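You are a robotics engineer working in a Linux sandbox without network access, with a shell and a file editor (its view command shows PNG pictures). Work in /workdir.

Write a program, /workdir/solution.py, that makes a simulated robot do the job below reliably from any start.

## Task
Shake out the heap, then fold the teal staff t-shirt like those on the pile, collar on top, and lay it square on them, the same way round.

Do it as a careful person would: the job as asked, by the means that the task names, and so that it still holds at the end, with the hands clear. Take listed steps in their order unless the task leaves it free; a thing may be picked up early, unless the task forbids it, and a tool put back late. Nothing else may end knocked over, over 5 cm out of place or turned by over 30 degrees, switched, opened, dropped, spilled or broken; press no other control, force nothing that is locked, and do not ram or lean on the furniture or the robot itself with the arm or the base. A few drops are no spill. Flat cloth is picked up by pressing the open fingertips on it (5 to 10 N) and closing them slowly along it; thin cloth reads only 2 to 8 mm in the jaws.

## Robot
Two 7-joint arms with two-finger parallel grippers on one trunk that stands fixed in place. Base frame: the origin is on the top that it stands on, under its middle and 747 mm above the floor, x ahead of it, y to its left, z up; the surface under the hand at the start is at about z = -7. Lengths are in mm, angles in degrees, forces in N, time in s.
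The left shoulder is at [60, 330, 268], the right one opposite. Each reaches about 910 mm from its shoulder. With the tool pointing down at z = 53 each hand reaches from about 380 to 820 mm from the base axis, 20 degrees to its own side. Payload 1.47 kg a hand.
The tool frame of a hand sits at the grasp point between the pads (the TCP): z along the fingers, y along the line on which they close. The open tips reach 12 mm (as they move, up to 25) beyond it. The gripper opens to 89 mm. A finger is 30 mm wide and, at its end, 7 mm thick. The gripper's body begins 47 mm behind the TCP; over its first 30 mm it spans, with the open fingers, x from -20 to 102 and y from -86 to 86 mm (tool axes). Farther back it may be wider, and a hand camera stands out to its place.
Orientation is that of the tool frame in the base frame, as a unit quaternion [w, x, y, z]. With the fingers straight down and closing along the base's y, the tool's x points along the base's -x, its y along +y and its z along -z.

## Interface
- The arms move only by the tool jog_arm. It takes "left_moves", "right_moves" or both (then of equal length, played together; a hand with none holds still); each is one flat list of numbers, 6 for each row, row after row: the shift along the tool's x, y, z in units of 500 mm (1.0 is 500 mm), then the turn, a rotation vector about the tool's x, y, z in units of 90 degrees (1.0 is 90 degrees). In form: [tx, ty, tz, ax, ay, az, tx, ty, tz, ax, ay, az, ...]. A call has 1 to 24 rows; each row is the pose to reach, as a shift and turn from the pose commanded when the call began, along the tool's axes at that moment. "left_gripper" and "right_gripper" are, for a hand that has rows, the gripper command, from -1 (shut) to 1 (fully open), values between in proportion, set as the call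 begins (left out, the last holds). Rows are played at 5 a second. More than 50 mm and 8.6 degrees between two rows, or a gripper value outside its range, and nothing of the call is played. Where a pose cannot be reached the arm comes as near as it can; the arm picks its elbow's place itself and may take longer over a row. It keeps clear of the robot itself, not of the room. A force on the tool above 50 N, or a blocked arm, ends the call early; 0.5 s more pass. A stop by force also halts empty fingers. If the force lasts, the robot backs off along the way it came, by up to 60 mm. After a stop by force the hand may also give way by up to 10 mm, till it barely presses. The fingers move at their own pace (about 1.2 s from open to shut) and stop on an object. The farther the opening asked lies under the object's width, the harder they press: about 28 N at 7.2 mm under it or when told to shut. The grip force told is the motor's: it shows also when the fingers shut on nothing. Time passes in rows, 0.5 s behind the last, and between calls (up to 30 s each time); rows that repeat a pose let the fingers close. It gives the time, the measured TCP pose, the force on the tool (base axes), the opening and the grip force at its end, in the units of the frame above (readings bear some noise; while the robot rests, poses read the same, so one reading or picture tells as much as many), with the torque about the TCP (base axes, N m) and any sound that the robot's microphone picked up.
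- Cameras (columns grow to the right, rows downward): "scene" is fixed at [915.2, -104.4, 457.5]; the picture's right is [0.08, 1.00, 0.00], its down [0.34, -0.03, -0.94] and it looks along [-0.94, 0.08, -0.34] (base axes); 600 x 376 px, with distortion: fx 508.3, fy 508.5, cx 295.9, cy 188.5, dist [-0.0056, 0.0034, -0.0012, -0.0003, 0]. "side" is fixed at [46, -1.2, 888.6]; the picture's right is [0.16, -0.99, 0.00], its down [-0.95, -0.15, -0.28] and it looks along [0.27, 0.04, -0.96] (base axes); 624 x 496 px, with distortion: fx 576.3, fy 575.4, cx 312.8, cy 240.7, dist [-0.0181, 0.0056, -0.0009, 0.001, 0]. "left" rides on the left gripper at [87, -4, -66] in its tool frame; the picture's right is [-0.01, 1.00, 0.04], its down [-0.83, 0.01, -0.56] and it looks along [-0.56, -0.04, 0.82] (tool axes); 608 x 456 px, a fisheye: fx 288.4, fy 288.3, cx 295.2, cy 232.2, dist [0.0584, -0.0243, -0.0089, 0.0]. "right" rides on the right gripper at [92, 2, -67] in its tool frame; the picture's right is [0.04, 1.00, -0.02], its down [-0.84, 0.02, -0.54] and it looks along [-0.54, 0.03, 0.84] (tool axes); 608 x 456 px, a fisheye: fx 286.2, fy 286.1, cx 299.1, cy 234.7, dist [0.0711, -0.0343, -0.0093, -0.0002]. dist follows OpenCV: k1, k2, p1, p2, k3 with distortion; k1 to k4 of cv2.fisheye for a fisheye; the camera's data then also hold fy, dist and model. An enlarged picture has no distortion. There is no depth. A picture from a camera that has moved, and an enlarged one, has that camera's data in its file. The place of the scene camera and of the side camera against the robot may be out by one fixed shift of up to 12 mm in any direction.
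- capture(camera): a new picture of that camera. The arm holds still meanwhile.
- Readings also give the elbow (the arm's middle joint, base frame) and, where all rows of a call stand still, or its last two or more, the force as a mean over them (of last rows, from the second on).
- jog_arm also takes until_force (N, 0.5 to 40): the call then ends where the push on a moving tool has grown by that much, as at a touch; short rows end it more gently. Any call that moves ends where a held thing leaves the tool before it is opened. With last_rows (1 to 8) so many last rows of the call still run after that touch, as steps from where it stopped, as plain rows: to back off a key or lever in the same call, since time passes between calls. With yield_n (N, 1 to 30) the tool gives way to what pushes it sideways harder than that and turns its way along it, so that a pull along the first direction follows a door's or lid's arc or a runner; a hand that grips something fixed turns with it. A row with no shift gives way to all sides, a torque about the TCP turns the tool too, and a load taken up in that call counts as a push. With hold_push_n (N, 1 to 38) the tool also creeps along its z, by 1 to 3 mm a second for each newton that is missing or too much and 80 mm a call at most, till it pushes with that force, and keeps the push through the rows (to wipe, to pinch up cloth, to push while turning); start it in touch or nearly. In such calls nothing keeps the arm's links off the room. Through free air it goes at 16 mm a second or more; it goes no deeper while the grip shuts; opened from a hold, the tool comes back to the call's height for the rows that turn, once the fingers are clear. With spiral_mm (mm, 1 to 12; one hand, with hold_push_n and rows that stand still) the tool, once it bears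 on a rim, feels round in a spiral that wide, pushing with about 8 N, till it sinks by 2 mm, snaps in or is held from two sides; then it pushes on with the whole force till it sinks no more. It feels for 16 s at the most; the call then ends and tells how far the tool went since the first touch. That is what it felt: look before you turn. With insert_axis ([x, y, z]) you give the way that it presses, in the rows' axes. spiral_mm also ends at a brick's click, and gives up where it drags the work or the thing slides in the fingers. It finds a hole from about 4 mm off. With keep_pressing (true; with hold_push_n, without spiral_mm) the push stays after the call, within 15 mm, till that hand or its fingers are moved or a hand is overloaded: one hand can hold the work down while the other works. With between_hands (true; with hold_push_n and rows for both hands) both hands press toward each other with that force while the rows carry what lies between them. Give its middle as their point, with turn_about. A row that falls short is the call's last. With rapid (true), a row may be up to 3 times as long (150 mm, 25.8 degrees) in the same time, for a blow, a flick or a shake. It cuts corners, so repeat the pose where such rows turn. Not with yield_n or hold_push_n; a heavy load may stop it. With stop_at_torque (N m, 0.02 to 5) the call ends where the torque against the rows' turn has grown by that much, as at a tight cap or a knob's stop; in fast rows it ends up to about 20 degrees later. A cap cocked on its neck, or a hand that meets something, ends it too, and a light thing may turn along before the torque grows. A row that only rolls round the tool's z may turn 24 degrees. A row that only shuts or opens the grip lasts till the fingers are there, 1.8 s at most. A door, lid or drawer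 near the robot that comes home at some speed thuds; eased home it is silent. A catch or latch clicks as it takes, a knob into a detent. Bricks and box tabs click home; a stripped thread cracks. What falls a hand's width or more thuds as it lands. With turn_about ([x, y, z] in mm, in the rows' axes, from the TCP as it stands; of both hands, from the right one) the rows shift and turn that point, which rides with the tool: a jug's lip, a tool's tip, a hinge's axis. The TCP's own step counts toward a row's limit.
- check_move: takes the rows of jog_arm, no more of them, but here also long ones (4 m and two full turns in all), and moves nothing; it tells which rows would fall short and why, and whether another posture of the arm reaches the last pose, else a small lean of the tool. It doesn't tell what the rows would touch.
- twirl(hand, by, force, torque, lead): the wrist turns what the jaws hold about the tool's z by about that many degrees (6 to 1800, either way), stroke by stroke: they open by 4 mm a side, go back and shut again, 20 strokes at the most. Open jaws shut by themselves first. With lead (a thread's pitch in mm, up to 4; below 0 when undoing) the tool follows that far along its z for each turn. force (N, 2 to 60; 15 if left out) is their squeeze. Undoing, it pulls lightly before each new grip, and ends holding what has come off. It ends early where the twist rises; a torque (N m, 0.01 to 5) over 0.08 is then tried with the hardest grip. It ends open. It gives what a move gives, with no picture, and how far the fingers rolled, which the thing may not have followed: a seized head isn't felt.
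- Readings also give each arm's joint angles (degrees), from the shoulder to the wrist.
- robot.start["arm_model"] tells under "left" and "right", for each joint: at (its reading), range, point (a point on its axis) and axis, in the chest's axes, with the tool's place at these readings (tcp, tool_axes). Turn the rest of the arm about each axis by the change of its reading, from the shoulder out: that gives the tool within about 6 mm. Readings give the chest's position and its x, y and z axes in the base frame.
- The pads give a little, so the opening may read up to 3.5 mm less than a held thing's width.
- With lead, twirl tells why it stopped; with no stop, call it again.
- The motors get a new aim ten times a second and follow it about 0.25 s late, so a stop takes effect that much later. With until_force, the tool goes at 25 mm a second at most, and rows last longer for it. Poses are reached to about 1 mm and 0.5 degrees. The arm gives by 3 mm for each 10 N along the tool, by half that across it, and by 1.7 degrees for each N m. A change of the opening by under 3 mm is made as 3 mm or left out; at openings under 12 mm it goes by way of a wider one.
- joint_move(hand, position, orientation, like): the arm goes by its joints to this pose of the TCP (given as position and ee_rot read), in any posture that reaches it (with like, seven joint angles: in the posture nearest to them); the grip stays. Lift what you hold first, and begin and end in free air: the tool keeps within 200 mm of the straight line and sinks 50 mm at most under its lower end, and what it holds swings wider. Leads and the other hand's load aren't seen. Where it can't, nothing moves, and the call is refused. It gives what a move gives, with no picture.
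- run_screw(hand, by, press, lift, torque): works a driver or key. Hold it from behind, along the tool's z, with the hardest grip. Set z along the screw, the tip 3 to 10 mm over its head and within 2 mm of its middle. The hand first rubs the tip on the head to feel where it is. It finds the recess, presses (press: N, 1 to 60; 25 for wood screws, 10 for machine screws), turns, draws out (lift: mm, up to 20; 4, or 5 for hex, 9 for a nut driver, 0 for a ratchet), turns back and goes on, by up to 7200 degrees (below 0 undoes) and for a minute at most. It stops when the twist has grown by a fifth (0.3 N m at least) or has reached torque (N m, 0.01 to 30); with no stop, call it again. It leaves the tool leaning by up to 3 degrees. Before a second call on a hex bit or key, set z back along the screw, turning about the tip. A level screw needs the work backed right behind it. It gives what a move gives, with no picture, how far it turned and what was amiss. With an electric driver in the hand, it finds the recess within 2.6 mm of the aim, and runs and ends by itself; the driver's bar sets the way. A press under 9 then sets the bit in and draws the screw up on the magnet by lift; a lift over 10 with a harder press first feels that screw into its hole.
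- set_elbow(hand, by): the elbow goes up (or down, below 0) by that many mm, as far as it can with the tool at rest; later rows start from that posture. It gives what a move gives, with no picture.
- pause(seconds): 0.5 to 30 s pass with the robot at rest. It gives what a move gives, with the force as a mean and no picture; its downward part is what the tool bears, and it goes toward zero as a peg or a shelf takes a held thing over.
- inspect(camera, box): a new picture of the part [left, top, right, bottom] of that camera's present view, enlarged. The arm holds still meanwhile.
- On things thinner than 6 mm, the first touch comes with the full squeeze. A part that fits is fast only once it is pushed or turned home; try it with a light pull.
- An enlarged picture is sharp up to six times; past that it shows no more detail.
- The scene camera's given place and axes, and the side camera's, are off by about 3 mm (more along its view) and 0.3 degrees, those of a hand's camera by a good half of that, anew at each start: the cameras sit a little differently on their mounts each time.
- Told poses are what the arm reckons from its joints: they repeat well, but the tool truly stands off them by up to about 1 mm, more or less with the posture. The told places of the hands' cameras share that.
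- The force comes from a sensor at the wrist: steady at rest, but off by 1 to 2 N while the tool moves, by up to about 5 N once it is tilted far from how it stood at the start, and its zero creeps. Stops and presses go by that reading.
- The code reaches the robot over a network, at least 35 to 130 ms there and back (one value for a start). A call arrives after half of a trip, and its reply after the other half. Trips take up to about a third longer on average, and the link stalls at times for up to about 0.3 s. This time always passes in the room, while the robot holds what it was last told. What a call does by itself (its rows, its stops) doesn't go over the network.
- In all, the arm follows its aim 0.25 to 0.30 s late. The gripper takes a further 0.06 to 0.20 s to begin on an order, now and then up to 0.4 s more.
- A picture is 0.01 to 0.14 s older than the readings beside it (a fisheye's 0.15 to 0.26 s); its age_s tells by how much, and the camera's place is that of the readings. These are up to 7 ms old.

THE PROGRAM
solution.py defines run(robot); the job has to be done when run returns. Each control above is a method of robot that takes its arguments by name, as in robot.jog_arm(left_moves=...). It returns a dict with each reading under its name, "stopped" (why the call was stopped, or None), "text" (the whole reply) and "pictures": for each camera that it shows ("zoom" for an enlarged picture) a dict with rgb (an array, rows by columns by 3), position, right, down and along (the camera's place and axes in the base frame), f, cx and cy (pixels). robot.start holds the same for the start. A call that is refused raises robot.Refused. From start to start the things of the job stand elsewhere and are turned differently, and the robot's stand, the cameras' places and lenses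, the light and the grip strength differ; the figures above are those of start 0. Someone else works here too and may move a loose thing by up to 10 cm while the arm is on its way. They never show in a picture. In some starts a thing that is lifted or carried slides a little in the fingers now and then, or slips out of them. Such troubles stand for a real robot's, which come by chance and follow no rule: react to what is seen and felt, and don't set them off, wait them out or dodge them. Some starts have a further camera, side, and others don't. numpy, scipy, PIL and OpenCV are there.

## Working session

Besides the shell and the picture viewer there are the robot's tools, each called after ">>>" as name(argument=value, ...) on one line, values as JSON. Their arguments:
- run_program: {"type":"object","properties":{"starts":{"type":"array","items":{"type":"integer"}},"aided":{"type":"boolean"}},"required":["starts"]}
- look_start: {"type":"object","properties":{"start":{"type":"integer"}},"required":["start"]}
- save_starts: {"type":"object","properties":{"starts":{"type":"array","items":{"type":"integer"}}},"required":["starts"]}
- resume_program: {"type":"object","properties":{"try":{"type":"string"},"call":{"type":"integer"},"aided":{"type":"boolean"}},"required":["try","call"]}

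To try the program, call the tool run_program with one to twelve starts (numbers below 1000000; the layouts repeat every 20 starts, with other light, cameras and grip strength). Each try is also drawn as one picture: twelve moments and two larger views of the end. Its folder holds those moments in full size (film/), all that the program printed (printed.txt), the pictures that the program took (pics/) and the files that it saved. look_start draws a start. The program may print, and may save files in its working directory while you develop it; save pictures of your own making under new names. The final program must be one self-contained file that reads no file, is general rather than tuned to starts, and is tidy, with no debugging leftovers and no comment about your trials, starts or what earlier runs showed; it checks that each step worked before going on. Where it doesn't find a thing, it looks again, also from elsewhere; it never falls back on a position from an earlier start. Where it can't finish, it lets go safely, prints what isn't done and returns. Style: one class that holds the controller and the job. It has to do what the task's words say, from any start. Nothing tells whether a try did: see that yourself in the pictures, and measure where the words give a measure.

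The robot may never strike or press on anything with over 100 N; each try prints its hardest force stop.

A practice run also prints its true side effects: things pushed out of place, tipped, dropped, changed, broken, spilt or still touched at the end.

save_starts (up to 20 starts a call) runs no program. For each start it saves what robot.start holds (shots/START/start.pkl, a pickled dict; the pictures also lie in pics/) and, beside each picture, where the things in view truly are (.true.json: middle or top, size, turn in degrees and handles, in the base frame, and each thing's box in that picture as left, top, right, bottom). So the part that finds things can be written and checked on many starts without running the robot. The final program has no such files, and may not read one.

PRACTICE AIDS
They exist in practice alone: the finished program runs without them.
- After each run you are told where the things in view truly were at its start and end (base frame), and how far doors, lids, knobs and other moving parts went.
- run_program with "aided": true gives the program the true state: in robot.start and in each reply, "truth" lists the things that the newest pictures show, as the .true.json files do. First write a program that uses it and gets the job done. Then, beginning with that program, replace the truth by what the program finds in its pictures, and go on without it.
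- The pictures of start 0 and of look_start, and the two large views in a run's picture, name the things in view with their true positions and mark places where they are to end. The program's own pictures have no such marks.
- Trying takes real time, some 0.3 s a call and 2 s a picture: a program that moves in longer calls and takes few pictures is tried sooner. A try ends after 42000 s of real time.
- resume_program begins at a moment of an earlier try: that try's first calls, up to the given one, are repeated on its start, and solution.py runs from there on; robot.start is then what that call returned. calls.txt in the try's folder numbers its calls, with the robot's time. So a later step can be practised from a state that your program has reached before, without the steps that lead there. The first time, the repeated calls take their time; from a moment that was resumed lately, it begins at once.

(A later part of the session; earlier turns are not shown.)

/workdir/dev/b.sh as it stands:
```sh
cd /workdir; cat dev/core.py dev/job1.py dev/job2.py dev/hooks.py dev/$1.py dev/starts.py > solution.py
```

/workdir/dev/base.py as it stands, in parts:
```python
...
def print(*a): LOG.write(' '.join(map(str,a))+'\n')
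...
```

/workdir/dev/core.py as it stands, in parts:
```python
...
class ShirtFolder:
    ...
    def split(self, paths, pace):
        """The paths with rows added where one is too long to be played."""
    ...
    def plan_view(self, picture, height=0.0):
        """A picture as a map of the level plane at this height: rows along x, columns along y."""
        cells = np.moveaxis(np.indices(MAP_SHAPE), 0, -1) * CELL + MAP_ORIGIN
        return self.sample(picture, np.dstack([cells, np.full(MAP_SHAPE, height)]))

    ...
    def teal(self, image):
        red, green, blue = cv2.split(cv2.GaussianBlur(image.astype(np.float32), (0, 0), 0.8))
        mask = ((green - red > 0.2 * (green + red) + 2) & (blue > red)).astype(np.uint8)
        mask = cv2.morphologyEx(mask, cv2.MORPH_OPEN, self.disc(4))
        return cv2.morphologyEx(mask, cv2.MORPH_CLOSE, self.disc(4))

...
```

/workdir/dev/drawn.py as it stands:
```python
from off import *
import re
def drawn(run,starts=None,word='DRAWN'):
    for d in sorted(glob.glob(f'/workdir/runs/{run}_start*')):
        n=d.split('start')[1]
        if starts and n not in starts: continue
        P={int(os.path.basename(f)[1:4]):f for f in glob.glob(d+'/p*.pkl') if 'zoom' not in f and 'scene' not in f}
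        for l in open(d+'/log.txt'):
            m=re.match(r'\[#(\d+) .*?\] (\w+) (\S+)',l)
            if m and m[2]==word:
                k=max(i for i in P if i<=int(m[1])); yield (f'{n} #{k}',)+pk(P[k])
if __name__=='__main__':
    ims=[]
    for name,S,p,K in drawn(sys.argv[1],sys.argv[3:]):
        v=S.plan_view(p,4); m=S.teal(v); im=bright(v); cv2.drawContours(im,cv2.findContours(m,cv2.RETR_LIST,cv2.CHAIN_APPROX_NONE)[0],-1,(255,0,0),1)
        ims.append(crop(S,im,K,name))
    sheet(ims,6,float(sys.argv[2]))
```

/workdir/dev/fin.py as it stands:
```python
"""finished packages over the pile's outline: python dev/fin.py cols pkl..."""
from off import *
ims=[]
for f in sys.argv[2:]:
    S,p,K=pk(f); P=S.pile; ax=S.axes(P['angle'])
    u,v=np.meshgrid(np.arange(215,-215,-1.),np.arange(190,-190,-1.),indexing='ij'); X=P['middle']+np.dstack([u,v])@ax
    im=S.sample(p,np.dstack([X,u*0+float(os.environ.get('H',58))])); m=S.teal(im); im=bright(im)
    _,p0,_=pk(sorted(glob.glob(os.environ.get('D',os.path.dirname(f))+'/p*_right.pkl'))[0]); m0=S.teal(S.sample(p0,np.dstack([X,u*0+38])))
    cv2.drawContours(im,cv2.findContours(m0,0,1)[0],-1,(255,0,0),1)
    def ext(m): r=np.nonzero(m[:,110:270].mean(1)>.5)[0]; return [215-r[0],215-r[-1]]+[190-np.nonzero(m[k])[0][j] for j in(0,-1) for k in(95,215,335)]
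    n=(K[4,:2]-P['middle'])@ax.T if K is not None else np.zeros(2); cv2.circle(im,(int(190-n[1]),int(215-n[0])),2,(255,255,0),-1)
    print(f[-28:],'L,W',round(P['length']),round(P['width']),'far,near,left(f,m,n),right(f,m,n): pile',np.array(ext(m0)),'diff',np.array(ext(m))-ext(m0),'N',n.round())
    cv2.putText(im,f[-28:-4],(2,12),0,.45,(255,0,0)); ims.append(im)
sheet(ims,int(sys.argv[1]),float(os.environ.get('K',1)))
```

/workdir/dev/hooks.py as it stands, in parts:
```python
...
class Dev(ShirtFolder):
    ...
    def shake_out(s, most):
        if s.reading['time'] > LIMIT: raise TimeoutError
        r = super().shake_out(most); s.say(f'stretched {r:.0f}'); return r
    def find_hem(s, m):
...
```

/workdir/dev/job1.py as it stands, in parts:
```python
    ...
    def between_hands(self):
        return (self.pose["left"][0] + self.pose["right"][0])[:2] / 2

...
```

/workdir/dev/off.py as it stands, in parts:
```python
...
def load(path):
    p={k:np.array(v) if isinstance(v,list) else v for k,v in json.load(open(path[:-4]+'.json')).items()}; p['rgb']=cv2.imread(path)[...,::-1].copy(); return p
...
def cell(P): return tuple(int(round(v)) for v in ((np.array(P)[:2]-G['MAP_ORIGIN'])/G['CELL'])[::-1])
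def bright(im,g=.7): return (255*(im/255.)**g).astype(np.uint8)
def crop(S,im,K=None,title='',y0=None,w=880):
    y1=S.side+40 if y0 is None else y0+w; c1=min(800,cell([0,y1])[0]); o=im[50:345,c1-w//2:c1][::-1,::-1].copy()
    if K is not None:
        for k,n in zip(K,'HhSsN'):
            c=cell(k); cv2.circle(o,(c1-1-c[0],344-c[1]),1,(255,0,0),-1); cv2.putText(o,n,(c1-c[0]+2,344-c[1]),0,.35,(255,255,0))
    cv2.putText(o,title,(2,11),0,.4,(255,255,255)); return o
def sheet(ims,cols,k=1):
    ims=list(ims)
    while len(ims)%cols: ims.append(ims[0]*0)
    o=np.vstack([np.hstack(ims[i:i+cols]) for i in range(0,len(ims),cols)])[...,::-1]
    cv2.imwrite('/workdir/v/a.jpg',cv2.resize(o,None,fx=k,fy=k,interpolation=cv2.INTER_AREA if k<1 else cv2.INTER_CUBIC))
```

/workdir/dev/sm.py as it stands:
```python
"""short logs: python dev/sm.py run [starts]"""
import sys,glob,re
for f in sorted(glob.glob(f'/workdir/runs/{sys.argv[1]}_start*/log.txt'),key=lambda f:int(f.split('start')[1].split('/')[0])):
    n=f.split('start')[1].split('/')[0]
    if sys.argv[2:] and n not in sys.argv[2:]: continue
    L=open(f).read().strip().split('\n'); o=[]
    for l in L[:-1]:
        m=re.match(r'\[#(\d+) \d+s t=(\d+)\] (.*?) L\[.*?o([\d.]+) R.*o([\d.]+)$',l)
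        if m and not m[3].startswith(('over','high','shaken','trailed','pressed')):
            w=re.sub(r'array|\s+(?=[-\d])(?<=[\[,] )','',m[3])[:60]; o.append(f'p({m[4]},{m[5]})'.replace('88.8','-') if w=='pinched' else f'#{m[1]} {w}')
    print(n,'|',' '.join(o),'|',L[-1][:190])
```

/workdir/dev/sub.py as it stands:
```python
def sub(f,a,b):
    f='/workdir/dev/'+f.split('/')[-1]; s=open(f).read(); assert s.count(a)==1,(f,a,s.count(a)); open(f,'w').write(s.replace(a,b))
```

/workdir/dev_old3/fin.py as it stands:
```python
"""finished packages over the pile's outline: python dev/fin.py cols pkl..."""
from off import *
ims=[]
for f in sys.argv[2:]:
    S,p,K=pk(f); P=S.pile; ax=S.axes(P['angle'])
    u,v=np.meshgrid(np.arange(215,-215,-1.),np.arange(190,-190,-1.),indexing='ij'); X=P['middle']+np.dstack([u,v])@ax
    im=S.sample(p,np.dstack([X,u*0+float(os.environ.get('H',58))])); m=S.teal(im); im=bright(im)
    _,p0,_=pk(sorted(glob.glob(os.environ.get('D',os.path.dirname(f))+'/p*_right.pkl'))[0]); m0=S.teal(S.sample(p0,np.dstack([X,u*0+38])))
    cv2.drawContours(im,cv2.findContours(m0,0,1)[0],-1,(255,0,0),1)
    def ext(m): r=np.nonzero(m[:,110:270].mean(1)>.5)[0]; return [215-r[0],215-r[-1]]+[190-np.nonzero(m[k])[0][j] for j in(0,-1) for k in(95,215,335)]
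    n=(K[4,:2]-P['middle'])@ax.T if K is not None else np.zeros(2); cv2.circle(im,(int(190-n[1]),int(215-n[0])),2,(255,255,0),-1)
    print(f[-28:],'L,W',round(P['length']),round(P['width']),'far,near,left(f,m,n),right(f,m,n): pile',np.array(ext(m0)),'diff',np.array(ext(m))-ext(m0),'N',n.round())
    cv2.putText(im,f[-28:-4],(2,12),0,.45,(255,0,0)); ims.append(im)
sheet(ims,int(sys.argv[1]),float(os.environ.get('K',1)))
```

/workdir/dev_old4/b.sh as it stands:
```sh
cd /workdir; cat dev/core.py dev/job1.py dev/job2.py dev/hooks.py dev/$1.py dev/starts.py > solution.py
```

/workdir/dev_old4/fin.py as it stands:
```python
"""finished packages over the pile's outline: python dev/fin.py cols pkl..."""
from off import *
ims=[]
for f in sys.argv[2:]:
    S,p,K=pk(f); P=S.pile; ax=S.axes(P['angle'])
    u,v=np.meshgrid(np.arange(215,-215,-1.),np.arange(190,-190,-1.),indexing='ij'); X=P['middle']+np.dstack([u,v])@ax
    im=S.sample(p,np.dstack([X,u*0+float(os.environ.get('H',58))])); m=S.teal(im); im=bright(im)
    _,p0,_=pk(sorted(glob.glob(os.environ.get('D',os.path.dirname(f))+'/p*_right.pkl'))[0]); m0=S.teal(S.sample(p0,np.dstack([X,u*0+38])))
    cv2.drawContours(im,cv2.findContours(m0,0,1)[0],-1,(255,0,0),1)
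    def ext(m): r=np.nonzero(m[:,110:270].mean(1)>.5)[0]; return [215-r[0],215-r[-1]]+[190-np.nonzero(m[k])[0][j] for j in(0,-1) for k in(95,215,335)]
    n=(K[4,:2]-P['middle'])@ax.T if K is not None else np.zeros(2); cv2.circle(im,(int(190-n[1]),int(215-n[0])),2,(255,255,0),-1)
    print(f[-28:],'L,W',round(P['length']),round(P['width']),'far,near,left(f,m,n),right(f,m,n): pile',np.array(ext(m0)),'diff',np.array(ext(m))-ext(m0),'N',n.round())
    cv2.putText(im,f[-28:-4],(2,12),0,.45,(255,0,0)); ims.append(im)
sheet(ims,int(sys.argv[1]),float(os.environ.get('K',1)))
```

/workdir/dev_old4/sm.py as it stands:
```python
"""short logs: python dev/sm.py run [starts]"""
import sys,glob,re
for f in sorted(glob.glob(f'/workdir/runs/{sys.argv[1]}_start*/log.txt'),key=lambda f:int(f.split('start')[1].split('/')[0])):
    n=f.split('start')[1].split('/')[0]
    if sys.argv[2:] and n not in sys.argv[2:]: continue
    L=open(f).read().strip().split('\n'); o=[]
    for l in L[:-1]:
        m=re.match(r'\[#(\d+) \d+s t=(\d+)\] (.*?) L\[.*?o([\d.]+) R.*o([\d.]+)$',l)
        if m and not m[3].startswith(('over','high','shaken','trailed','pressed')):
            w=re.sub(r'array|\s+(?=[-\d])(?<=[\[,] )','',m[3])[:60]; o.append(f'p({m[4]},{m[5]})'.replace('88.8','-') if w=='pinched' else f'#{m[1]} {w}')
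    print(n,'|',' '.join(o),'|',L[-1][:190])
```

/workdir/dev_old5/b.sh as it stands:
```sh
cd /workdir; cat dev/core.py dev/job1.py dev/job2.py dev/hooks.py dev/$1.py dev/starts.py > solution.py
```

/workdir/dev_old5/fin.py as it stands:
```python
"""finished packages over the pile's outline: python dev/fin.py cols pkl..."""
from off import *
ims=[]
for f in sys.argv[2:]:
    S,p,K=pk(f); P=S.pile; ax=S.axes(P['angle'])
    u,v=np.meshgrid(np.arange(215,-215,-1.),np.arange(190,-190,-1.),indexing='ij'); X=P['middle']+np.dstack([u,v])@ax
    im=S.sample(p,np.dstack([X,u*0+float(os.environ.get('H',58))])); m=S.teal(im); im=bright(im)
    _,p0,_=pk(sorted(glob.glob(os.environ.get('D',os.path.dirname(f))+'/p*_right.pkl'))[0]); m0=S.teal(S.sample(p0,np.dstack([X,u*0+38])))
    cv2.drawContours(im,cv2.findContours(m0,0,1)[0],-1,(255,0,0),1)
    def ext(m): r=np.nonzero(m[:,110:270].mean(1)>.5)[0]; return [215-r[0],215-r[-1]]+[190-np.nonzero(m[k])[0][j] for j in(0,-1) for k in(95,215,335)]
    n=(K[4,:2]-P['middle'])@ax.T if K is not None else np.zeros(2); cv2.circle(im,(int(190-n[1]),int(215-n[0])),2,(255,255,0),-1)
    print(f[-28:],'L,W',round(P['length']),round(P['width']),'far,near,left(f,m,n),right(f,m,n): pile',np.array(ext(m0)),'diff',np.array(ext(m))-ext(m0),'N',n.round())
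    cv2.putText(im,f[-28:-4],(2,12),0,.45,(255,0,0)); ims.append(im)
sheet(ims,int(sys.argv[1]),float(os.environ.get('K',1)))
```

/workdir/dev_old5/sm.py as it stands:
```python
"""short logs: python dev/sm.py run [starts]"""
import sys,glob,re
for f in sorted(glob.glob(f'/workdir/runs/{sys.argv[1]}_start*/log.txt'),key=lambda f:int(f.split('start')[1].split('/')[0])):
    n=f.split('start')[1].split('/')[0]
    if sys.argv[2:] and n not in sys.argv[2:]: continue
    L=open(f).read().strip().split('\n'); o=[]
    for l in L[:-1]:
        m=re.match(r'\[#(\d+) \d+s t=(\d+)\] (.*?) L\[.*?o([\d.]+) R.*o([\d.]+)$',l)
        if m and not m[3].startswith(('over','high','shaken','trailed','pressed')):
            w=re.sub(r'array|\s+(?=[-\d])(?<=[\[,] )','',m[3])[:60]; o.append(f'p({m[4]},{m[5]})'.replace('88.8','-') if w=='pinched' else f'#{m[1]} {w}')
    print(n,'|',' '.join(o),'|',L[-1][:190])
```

```bash
cd /workdir && sh dev/b.sh full && python dev/sm.py 016 | sed 's/PILEMOVED[^p]*//; s/stretched/\n S/g' && ls runs/016_start83/*zoom* runs/016_start98/*zoom*
```

```text
80 | #8 p(8.4,88.9) #14 hang 569 p(6.1,4.2) #23 hang 751 p(4.2,2.3) #30 
 S 682 #39 DRAWN 55 z375 [-58. -64.] #44 LAID False p(4.2,0.0) p(4.2,4.2) #57 
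 S 682 #66 DRAWN 55 z424 [-56. -143.] #70 LAID True p(3.0,1.9) #77 
 S 473 #92 DRAWN 2 z439 [-12. -22.] #92 COLLAR [602.  62.] true [595. 104.] True #93 SWAP x p(4.2,6.8) #103 TROUBLE the left arm has no room at [560. 264. 609.] #111 hang 762 p(3.4,4.6) #118 
 S 682 #127 DRAWN 55 z369 [-70. 135.] #131 LAID False p(4.6,3.4) #137 
 S 681 #146 DRAWN 55 z426 [-50. -155.] #151 LAID True p(4.2,2.3) | [#155 5731s t=309] TimeoutError() L[475,251,26] F[-1.1,0.1,5.6] o4.2 R[550,-158,25] F[-1.1,0.3,6.9] o2.3
81 | #8 p(8.7,88.7) #14 hang 659 p(6.1,4.3) #22 hang 767 p(6.7,4.1) #30 
 S 682 #33 DRAWN 55 z265 [-240.   48.] #37 LAID False p(6.1,4.1) #43 
 S 581 #46 DRAWN 55 z265 [-206.  111.] #50 LAID False p(3.2,2.3) #56 
 S 674 #59 DRAWN 55 z265 [-208.  114.] #63 LAID False p(2.3,2.3) #70 
 S 676 #73 DRAWN 55 z265 [-208.  116.] #77 LAID False p(2.0,3.5) #83 
 S 600 #86 DRAWN 55 z265 [-232.   54.] #90 LAID False p(4.1,3.5) #97 
 S 462 #100 DRAWN 2 z339 [-72. -78.] #100 COLLAR None true [489.  91.] False #101 DRAWN 55 z339 [-70. -81.] #105 LAID False p(3.5,4.9) #112 
 S 669 #115 DRAWN 55 z265 [-200.  119.] #119 LAID False p(3.5,3.5) #125 
 S 471 #136 DRAWN 2 z402 [  -8. -125.] #136 COLLAR None true [253.  87.] True #139 DRAWN 55 z447 [-76. -127.] #143 LAID False p(2.9,4.3) | [#146 6511s t=310] TimeoutError() L[246,486,110] F[-0.0,0.1,0.1] o2.9 R[527,133,26] F[-0.8,-0.5,5.9] o4.3
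82 | #8 p(10.8,-) #14 hang 491 p(8.4,6.8) #23 hang 752 p(4.8,6.4) #30 
 S 682 #39 DRAWN 55 z367 [-58.  88.] #44 LAID False p(4.4,4.0) #50 
 S 582 #59 DRAWN 55 z420 [-38. -142.] #63 LAID False p(4.8,3.6) #70 
 S 605 #79 DRAWN 55 z431 [-102. -127.] #83 LAID True p(4.0,2.8) #90 
 S 472 #93 DRAWN 2 z338 [-144. -169.] #93 COLLAR None true [627. 332.] False #94 DRAWN 55 z338 [-150. -171.] #98 LAID False p(7.6,2.8) #106 
 S 682 #115 DRAWN 55 z386 [-52. -34.] #119 LAID False p(6.0,4.0) #125 
 S 636 #134 DRAWN 55 z420 [-54. -153.] #138 LAID True p(4.0,4.0) #145 
 S 463 #148 DRAWN 2 z338 [-172. -153.] #148 COLLAR None true [629. 337.] False #149 DRAWN 55 z338 [-172. -154.] #153 LAID False p(3.6,4.4) | [#156 6551s t=323] TimeoutError() L[244,504,111] F[-0.2,0.0,0.1] o3.6 R[600,86,28] F[-0.8,-0.2,5.3] o4.4
83 | #8 p(13.2,-) #14 hang 422 p(10.8,8.1) #23 hang 723 p(4.8,6.9) #31 
 S 681 #34 DRAWN 55 z265 [-210. -131.] #39 LAID False p(3.9,2.7) #45 
 S 435 #58 DRAWN 2 z428 [-8. -27.] #58 COLLAR [610. 174.] true [606. 201.] True #59 SWAP x p(4.8,4.8) #70 
 S 435 #85 DRAWN 2 z451 [-20.  73.] #85 COLLAR [594. 182.] true [593. 189.] False #86 CLOTH 656 p(3.6,5.7) #93 HALVED [308. 423.] p(7.2,6.9) #105 TURNED (134,340) #114 DRAPED x | [#118 5125s t=245] DONE L[450,181,490] F[0.0,-0.1,0.1] o88.8 R[450,-283,491] F[-0.2,0.3,-0.2] o88.8
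86 | #8 p(7.2,88.9) #14 hang 537 p(6.1,9.5) #23 hang 684 p(4.6,8.4) #31 
 S 667 #34 DRAWN 55 z265 [-180.  -75.] #38 LAID False p(4.2,4.6) #44 
 S 538 #53 DRAWN 55 z466 [-54. 147.] #57 LAID False p(4.2,4.2) #63 
 S 682 #72 DRAWN 55 z358 [-64. -117.] #76 LAID False p(4.2,4.2) #82 
 S 682 #91 DRAWN 55 z426 [-70. -173.] #95 LAID True p(2.3,3.4) #102 
 S 469 #117 DRAWN 2 z441 [8. 34.] #117 COLLAR None true [614. 233.] False #120 DRAWN 55 z496 [-70.  13.] #124 LAID False p(2.3,2.7) #132 
 S 682 #135 DRAWN 55 z265 [-76.   2.] #139 LAID False p(4.2,2.3) #145 
 S 677 #148 DRAWN 55 z265 [-204.  267.] #152 LAID False p(3.4,6.1) | [#155 6713s t=318] TimeoutError() L[246,480,110] F[-0.3,0.5,0.0] o3.4 R[445,295,29] F[1.1,-0.1,5.5] o6.1
88 | #8 p(7.2,88.7) #14 hang 761 p(7.2,6.1) #22 hang 803 p(5.5,6.1) #29 
 S 682 #37 DRAWN 55 z341 [-64. -144.] #42 LAID False p(3.5,4.3) #48 
 S 682 #56 DRAWN 55 z424 [-50. -178.] #60 LAID True p(4.1,2.3) #67 
 S 463 #69 DRAWN 2 z372 [-186. -132.] #69 COLLAR None true [580. 314.] False #70 DRAWN 55 z372 [-188. -134.] #74 LAID False p(3.5,4.1) #81 
 S 682 #89 DRAWN 55 z362 [-58. 101.] #93 LAID False p(4.1,3.2) #100 
 S 682 #108 DRAWN 55 z399 [-50. 145.] #112 LAID True p(2.3,4.3) #119 
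 S 444 #122 DRAWN 2 z373 [-214.  -25.] #122 COLLAR None true [586. 270.] False #123 DRAWN 55 z373 [-216.  -15.] #127 LAID False p(2.3,5.5) #133 
 S 682 #141 DRAWN 55 z370 [-60.  76.] #145 LAID False p(4.1,3.2) | [#148 6611s t=307] TimeoutError() L[495,286,26] F[0.3,-0.3,5.5] o4.1 R[245,-79,110] F[-0.1,-0.2,0.5] o3.2
89 | #8 p(6.8,-) #14 hang 730 p(5.1,6.5) #22 hang 712 p(7.3,5.1) #29 
 S 670 #32 DRAWN 55 z265 [-310.  -43.] #37 LAID False p(5.9,4.3) #43 
 S 425 #46 DRAWN 2 z347 [-30. 182.] #46 COLLAR None true [233. 247.] False #53 DRAWN 55 z420 [-64. 188.] #57 LAID True p(3.2,4.3) #64 
 S 428 #75 DRAWN 2 z430 [-10. -35.] #75 COLLAR [585.  67.] true [584.  79.] False #76 CLOTH 629 p(4.9,4.3) #84 HALVED [313. 458.] p(7.6,8.1) #95 TURNED (138,352) #99 TROUBLE row 1 steps farther than a row can; nothing moved #107 hang 426 p(5.9,4.1) #115 
 S 458 #118 DRAWN 2 z347 [-438.  283.] #118 COLLAR None true [221. 161.] False #119 DRAWN 55 z347 [-436.  283.] #123 LAID False p(6.5,4.1) #130 
 S 326 #133 DRAWN 55 z347 [-386.  423.] #137 LAID False p(4.9,4.9) #144 
 S 338 #147 DRAWN 55 z347 [-426.  -25.] #151 LAID False p(6.8,4.3) | [#154 6541s t=311] TimeoutError() L[278,143,36] F[0.7,-1.1,6.2] o6.8 R[248,-111,108] F[0.1,1.9,-0.6] o4.3
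92 | #8 p(6.0,-) #14 hang 731 p(5.2,10.0) #22 hang 675 p(6.0,8.8) #30 
 S 634 #33 DRAWN 55 z265 [-230.  109.] #37 LAID False p(3.6,7.6) #43 
 S 538 #46 DRAWN 55 z330 [-106.  109.] #50 LAID False p(3.6,6.0) #57 
 S 657 #66 DRAWN 55 z395 [-52. -160.] #70 LAID True p(3.6,3.6) #77 
 S 449 #80 DRAWN 2 z355 [-266.   15.] #80 COLLAR None true [604. 277.] False #81 DRAWN 55 z355 [-264.   17.] #85 LAID False p(5.6,3.6) #92 
 S 682 #101 DRAWN 55 z364 [-62. -89.] #105 LAID False p(4.4,4.0) #111 
 S 653 #120 DRAWN 55 z401 [-50. -177.] #124 LAID True p(3.2,2.4) #129 TROUBLE stopped in row 13 (left hand): the held thing left t #136 hang 792 p(4.8,2.0) #143 
 S 682 #148 DRAWN 55 z320 [-60. -21.] #152 LAID False p(4.4,3.6) | [#155 6698s t=322] TimeoutError() L[247,481,109] F[0.1,-0.0,1.0] o4.4 R[526,192,27] F[-0.9,-1.1,5.7] o3.6
94 | #8 p(9.5,88.7) #14 hang 482 p(7.9,6.5) #23 hang 726 p(11.5,5.9) #31 
 S 663 #34 DRAWN 55 z266 [-238.   93.] #38 LAID False p(6.8,5.2) #44 
 S 571 #47 DRAWN 55 z265 [-270.  126.] #51 LAID False p(4.9,10.1) #57 
 S 506 #60 DRAWN 55 z330 [-232.  300.] #64 LAID False p(5.9,8.5) #70 
 S 621 #73 DRAWN 55 z265 [-102.  -40.] #77 LAID False p(4.9,3.6) #83 
 S 494 #92 DRAWN 2 z384 [-6. -2.] #92 COLLAR None true [328.  -4.] True #95 DRAWN 55 z429 [-68.  -1.] #99 LAID False p(4.0,3.6) #106 
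 S 682 #109 DRAWN 55 z265 [-276.   19.] #113 LAID True p(4.0,3.6) #120 
 S 434 #123 DRAWN 2 z342 [-84. -26.] #123 COLLAR None true [520. 304.] False #124 DRAWN 55 z342 [-82. -25.] #128 LAID False p(4.3,3.2) #135 
 S 576 #138 DRAWN 55 z265 [-218.  116.] #142 LAID False p(2.3,4.3) | [#145 7446s t=331] TimeoutError() L[245,466,111] F[-0.3,-0.3,-0.7] o2.3 R[487,32,27] F[-0.1,-0.6,6.7] o4.3
97 | #8 p(7.3,-) #14 hang 525 p(6.5,8.1) #23 hang 710 p(5.1,6.5) #31 
 S 682 #37 DRAWN 55 z300 [-62.  29.] #41 LAID False p(5.1,4.1) #47 
 S 549 #56 DRAWN 55 z495 [-42.   6.] #60 LAID False p(4.1,1.9) #67 
 S 682 #75 DRAWN 55 z434 [-74. -195.] #79 LAID True p(4.1,3.2) #86 
 S 475 #91 DRAWN 2 z366 [-122. -161.] #91 COLLAR None true [618. 317.] False #92 DRAWN 55 z366 [-124. -161.] #96 LAID False p(3.5,2.7) #104 
 S 682 #112 DRAWN 55 z381 [-52. -62.] #116 LAID False p(3.2,4.1) #122 
 S 648 #130 DRAWN 55 z430 [-72. -191.] #134 LAID True p(5.1,2.7) #141 
 S 452 #156 DRAWN 2 z466 [-10. -14.] #156 COLLAR [593. 257.] true [593. 270.] False #157 CLOTH 671 #162 HALVED None #162 TROUBLE the shirt didn't halve to the pile's length | [#162 6521s t=319] TimeoutError() L[452,252,491] F[-0.2,-0.3,-0.3] o88.3 R[452,-241,489] F[-0.6,0.2,0.3] o88.8
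98 | #8 p(5.2,-) #14 hang 739 p(3.6,4.4) #22 hang 770 p(8.0,3.6) #29 
 S 682 #36 DRAWN 55 z328 [-58.  11.] #41 LAID False p(6.8,3.2) #47 
 S 584 #56 DRAWN 55 z424 [-86. 121.] #60 LAID True p(3.2,3.6) #67 
 S 463 #80 DRAWN 2 z451 [-12.  33.] #80 COLLAR [585. 236.] true [583. 207.] False #81 CLOTH 650 p(6.0,4.0) #88 HALVED [327. 477.] p(6.8,6.0) #97 TURNED (130,362) #105 DRAPED x | [#109 4563s t=223] DONE L[450,239,490] F[-0.6,-0.2,-0.1] o88.8 R[449,-244,489] F[0.2,-0.1,0.0] o88.8
99 | #8 p(6.5,88.7) #14 hang 748 p(6.5,8.2) #22 hang 755 p(4.8,7.5) #29 
 S 683 #32 DRAWN 55 z265 [-98. -181.] #37 LAID False p(4.4,3.7) #43 
 S 682 #52 DRAWN 55 z424 [-56. -173.] #56 LAID True p(2.0,3.1) #63 
 S 458 #66 DRAWN 2 z344 [-140. -197.] #66 COLLAR None true [608. 155.] False #67 DRAWN 55 z344 [-230. -155.] #71 LAID False p(1.7,2.4) #78 
 S 682 #87 DRAWN 55 z386 [-60. 114.] #91 LAID False p(4.1,2.0) #97 
 S 682 #106 DRAWN 55 z414 [-62. -181.] #111 LAID True p(4.1,2.4) #118 
 S 455 #123 DRAWN 2 z366 [-182. -166.] #123 COLLAR None true [621. 224.] False #124 DRAWN 55 z366 [-186. -164.] #128 LAID False p(4.8,2.4) #134 
 S 514 #142 DRAWN 55 z480 [-54. 121.] #146 LAID False p(4.1,4.8) | [#149 5989s t=309] TimeoutError() L[245,374,111] F[-0.2,-0.0,0.6] o4.1 R[526,235,26] F[0.0,-1.4,5.9] o4.8
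runs/016_start83/p059_zoom.pkl
runs/016_start83/p086_zoom.pkl
runs/016_start83/p103_zoom.pkl
runs/016_start83/p116_zoom.pkl
runs/016_start83/p118_zoom.pkl
runs/016_start98/p081_zoom.pkl
runs/016_start98/p095_zoom.pkl
runs/016_start98/p107_zoom.pkl
runs/016_start98/p109_zoom.pkl
```

```bash
cd /workdir/dev && K=1.5 python fin.py 2 ../runs/016_start83/p116_zoom.pkl ../runs/016_start98/p107_zoom.pkl; tail -5 ../runs/016_start83/log.txt; tail -5 ../runs/016_start98/log.txt; ls ../runs/016_start83 | grep -v pkl
```

```text
ns/016_start83/p116_zoom.pkl L,W 335 265 far,near,left(f,m,n),right(f,m,n): pile [ 168 -163  135  134  136 -133 -131 -136] diff [ -1   2  -6   6   7   0 -10   3] N [-159.   23.]
ns/016_start98/p107_zoom.pkl L,W 334 264 far,near,left(f,m,n),right(f,m,n): pile [ 168 -164  136  135  139 -135 -132 -137] diff [ 0  9  0  1  0  2 -4  5] N [-155.   -1.]
   HHSSN [[209,-399,43],[252,-258,59],[342,-335,61],[336,-233,45],[214,-270,51]] 0.26 89
   seam 4.66 [ 217. -294.   57.]
   seam 4.91 [ 216. -282.   57.]
   seam 4.92 [ 215. -279.   57.]
[#118 5125s t=245] DONE L[450,181,490] F[0.0,-0.1,0.1] o88.8 R[450,-283,491] F[-0.2,0.3,-0.2] o88.8
   HHSSN [[238,-269,47],[226,-224,47],[322,-295,61],[323,-194,46],[206,-246,51]] 0.25 84
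   seam 4.54 [ 211. -245.   57.]
   seam 4.67 [ 211. -238.   57.]
   seam 4.67 [ 211. -236.   57.]
[#109 4563s t=223] DONE L[450,239,490] F[-0.6,-0.2,-0.1] o88.8 R[449,-244,489] F[0.2,-0.1,0.0] o88.8
calls.txt
film
film.png
log.txt
pics
printed.txt
solution.py
```

View /workdir/v/a.jpg

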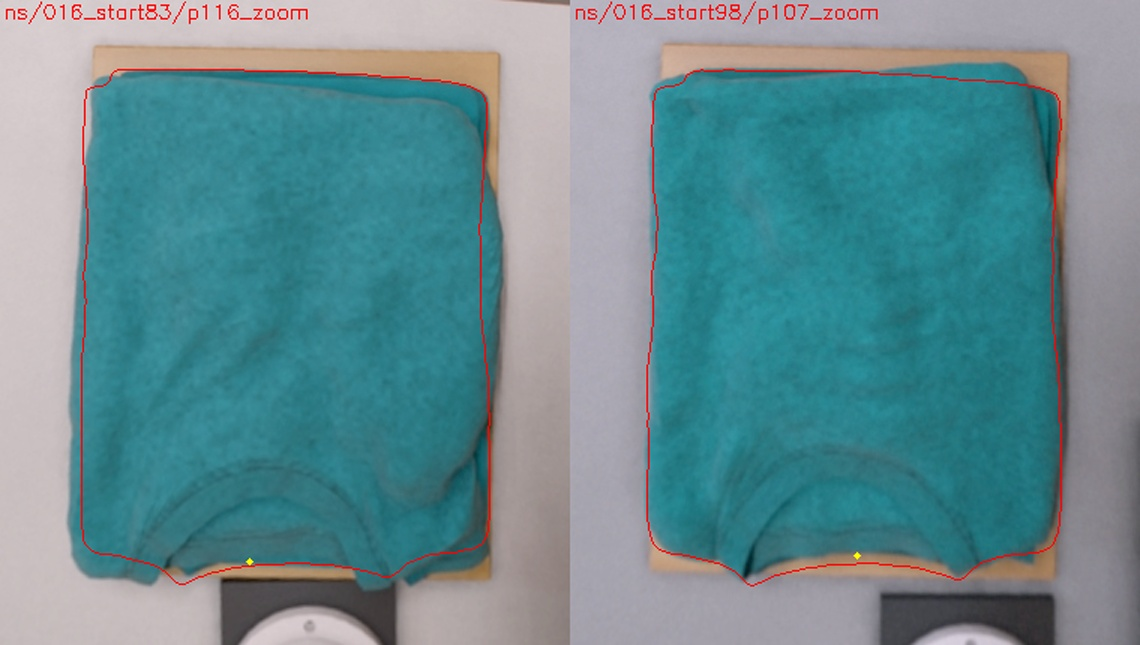

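```bash
cd /workdir/dev && cat > /tmp/r.py <<'E'
import sys; sys.path.insert(0,'/workdir/dev')
from drawn import *
want={'81':[33,46,100],'82':[93,148],'83':[34,58],'86':[34,148],'88':[69,122],'89':[32],'92':[33,80],'94':[34,109,123],'97':[91],'99':[66,123]}
ims=[]
for name,S,p,K in drawn('016',list(want)):
    n,k=name.split(' #')
    if int(k) in want[n]:
        im=p['rgb'].copy(); m=S.teal(im); cv2.drawContours(im,cv2.findContours(m,cv2.RETR_LIST,cv2.CHAIN_APPROX_NONE)[0],-1,(255,0,0),1); cv2.putText(im,name,(5,25),0,.9,(255,255,0),2); ims.append(im)
sheet(ims,5,.62)
E
python /tmp/r.py
```

```text
(no output)
```

View /workdir/v/a.jpg

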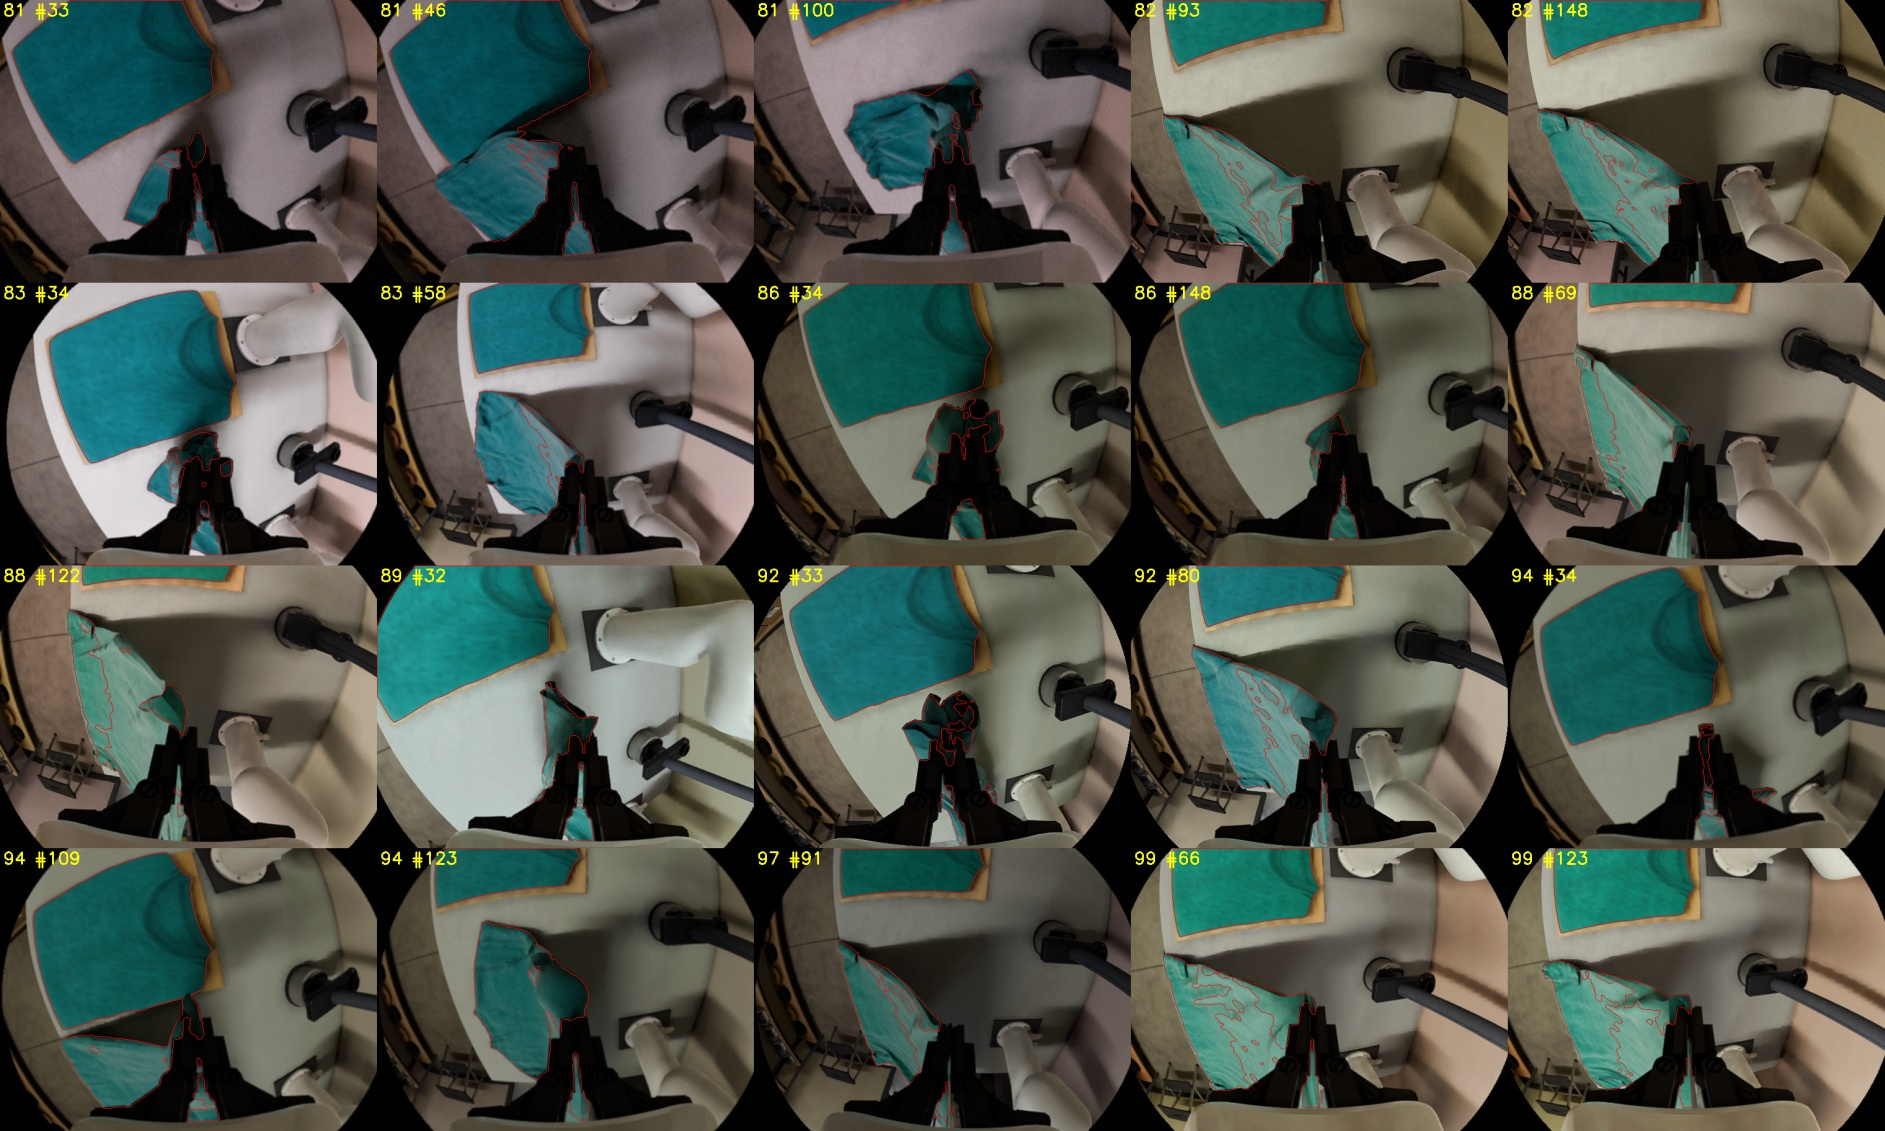

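```bash
cd /workdir/dev && cat > /tmp/r.py <<'E'
import sys; sys.path.insert(0,'/workdir/dev')
from drawn import *
want={'81':[33,46,100],'82':[93,148],'83':[34,58],'86':[34,148],'88':[69,122],'89':[32],'92':[33,80],'94':[34,109,123],'97':[91],'99':[66,123]}
ims=[]
for name,S,p,K in drawn('016',list(want)):
    n,k=name.split(' #')
    if int(k) in want[n]:
        r,g,b=cv2.split(cv2.GaussianBlur(p['rgb'].astype(np.float32),(0,0),.8)); t=(g-r-2)/(g+r+1e-3)
        im=np.zeros(t.shape+(3,),np.uint8)
        for th,c in ((-.04,(40,40,40)),(0,(90,90,90)),(.04,(0,0,200)),(.08,(200,0,200)),(.12,(255,0,0)),(.16,(255,200,0)),(.2,(0,200,0))): im[t>th]=c
        im[(b<=r)&(t>.08)]=255
        cv2.putText(im,name,(5,25),0,.9,(255,255,0),2); ims.append(im)
sheet(ims,5,.55)
E
python /tmp/r.py
```

```text
(no output)
```

View /workdir/v/a.jpg

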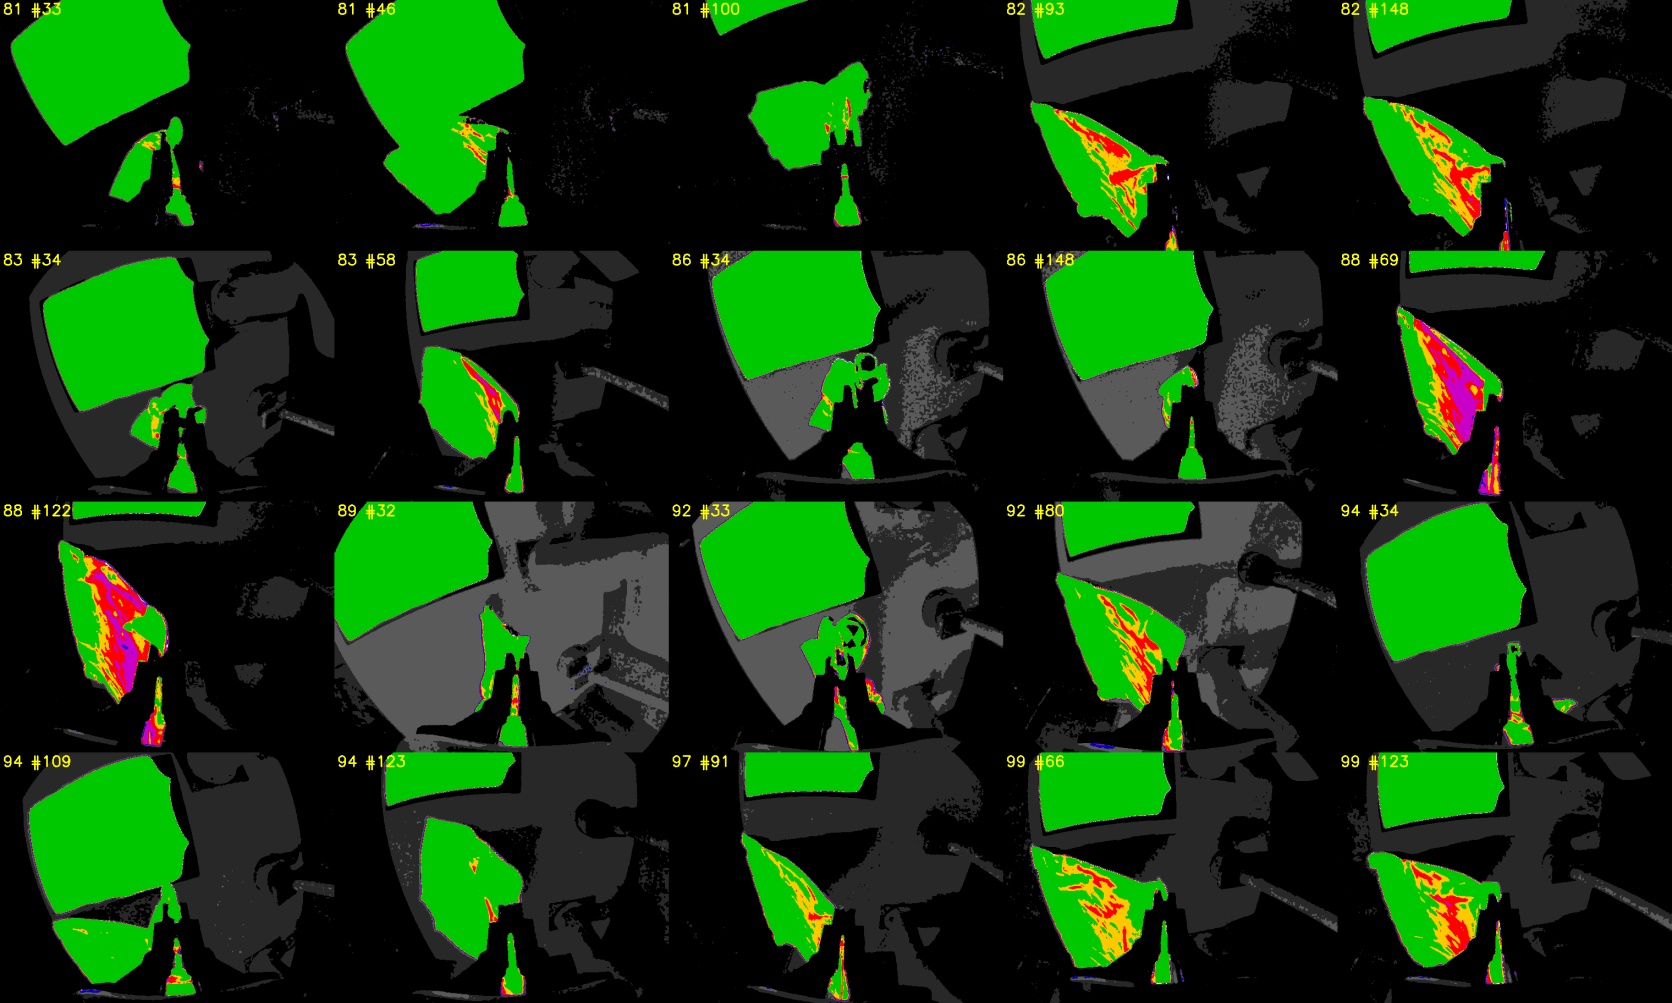

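```bash
cd /workdir/dev && cat > /tmp/r.py <<'E'
import sys; sys.path.insert(0,'/workdir/dev')
from off import *
from scipy import ndimage
res={}
for d in sorted(glob.glob('/workdir/runs/01[2-7]_start*')):
    n=int(d.split('start')[1])
    for cam in ('left','right'):
        fs=sorted(glob.glob(d+f'/p*_{cam}.pkl'))[:3]
        for f in fs:
            im=cv2.imdecode(pickle.load(open(f,'rb'))['pic']['rgb'],1)
            r,g,b=cv2.split(cv2.GaussianBlur(im.astype(np.float32),(0,0),.8)); t=(g-r-2)/(g+r+1e-3)
            cloth=t>.2; bg=~ndimage.binary_dilation(cloth,iterations=6)&(g>40)
            inner=ndimage.binary_erosion(cloth,iterations=4)
            if inner.sum()>500: res.setdefault((n,cam),[]).append((np.percentile(t[bg],98),np.median(t[inner]),np.percentile(((b-r)/(b+r))[inner],2)))
R=sorted((max(v[0] for v in x),min(v[1] for v in x),min(v[2] for v in x),k) for k,x in res.items())
print(len(R)); print([(round(float(a),3),round(float(b),2),k) for a,b,c,k in R[-8:]]); print([(round(float(a),3),round(float(b),2),k) for a,b,c,k in R[:5]])
print(sorted((round(float(b),2),k) for a,b,c,k in R)[:6]); print(sorted((round(float(c),2),k) for a,b,c,k in R)[:6])
E
python /tmp/r.py
```

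```text
112
[(0.056, 0.68, (14, 'left')), (0.066, 0.53, (64, 'left')), (0.066, 0.63, (76, 'left')), (0.069, 0.71, (25, 'left')), (0.074, 0.53, (70, 'right')), (0.075, 0.58, (80, 'right')), (0.077, 0.63, (40, 'left')), (0.118, 0.6, (28, 'left'))]
[(-0.08, 0.69, (19, 'right')), (-0.049, 0.86, (3, 'right')), (-0.047, 0.69, (17, 'right')), (-0.039, 0.71, (16, 'right')), (-0.035, 0.53, (23, 'left'))]
[(0.42, (22, 'right')), (0.43, (70, 'left')), (0.45, (88, 'right')), (0.46, (22, 'left')), (0.48, (39, 'right')), (0.48, (49, 'left'))]
[(0.17, (60, 'left')), (0.17, (63, 'left')), (0.17, (73, 'left')), (0.18, (20, 'left')), (0.19, (64, 'left')), (0.19, (68, 'left'))]/tmp/r.py:14: RuntimeWarning: invalid value encountered in divide
  if inner.sum()>500: res.setdefault((n,cam),[]).append((np.percentile(t[bg],98),np.median(t[inner]),np.percentile(((b-r)/(b+r))[inner],2)))
```

```bash
cd /workdir/dev && cat > /tmp/e.py <<'E'
import sys; sys.path.insert(0,'/workdir/dev')
from sub import sub
sub('core.py','''        red, green, blue = cv2.split(cv2.GaussianBlur(image.astype(np.float32), (0, 0), 0.8))
        mask = ((green - red > 0.2 * (green + red) + 2) & (blue > red)).astype(np.uint8)
''','''        """Where a picture is clearly greener and bluer than the light's own cast makes it."""
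        red, green, blue = cv2.split(cv2.GaussianBlur(image.astype(np.float32), (0, 0), 0.8))
        tint = (green - red - 2) / (green + red + 1)
        cast = np.percentile(np.r_[0, tint[(tint < 0.2) & (green > 30)]], 70)
        mask = ((tint > np.clip(cast + 0.14, 0.11, 0.21)) & (blue > red)).astype(np.uint8)
''')
E
cat sub.py; python /tmp/e.py; cd ..; sh dev/b.sh full; cd dev
cat > /tmp/r.py <<'E'
import sys; sys.path.insert(0,'/workdir/dev')
from drawn import *
ims=[]
for name,S,p,K in drawn('016',None,'COLLAR'):
    v=S.plan_view(p,4); m=S.teal(v); im=bright(v); cv2.drawContours(im,cv2.findContours(m,cv2.RETR_LIST,cv2.CHAIN_APPROX_NONE)[0],-1,(255,0,0),1)
    y=S.between_hands()[1]; cv2.line(im,cell([S.front,y-300]),cell([S.front,y+300]),(0,0,255),1); cv2.line(im,cell([S.front,y]),cell([S.front+30,y]),(0,0,255),1)
    ims.append(crop(S,im,K,name+f' z{S.pose["left"][0][2]:.0f}',y-380,760)[:230])
sheet(ims,5,1)
E
python /tmp/r.py
```

```text
def sub(f,a,b):
    f='/workdir/dev/'+f.split('/')[-1]; s=open(f).read(); assert s.count(a)==1,(f,a,s.count(a)); open(f,'w').write(s.replace(a,b))
```

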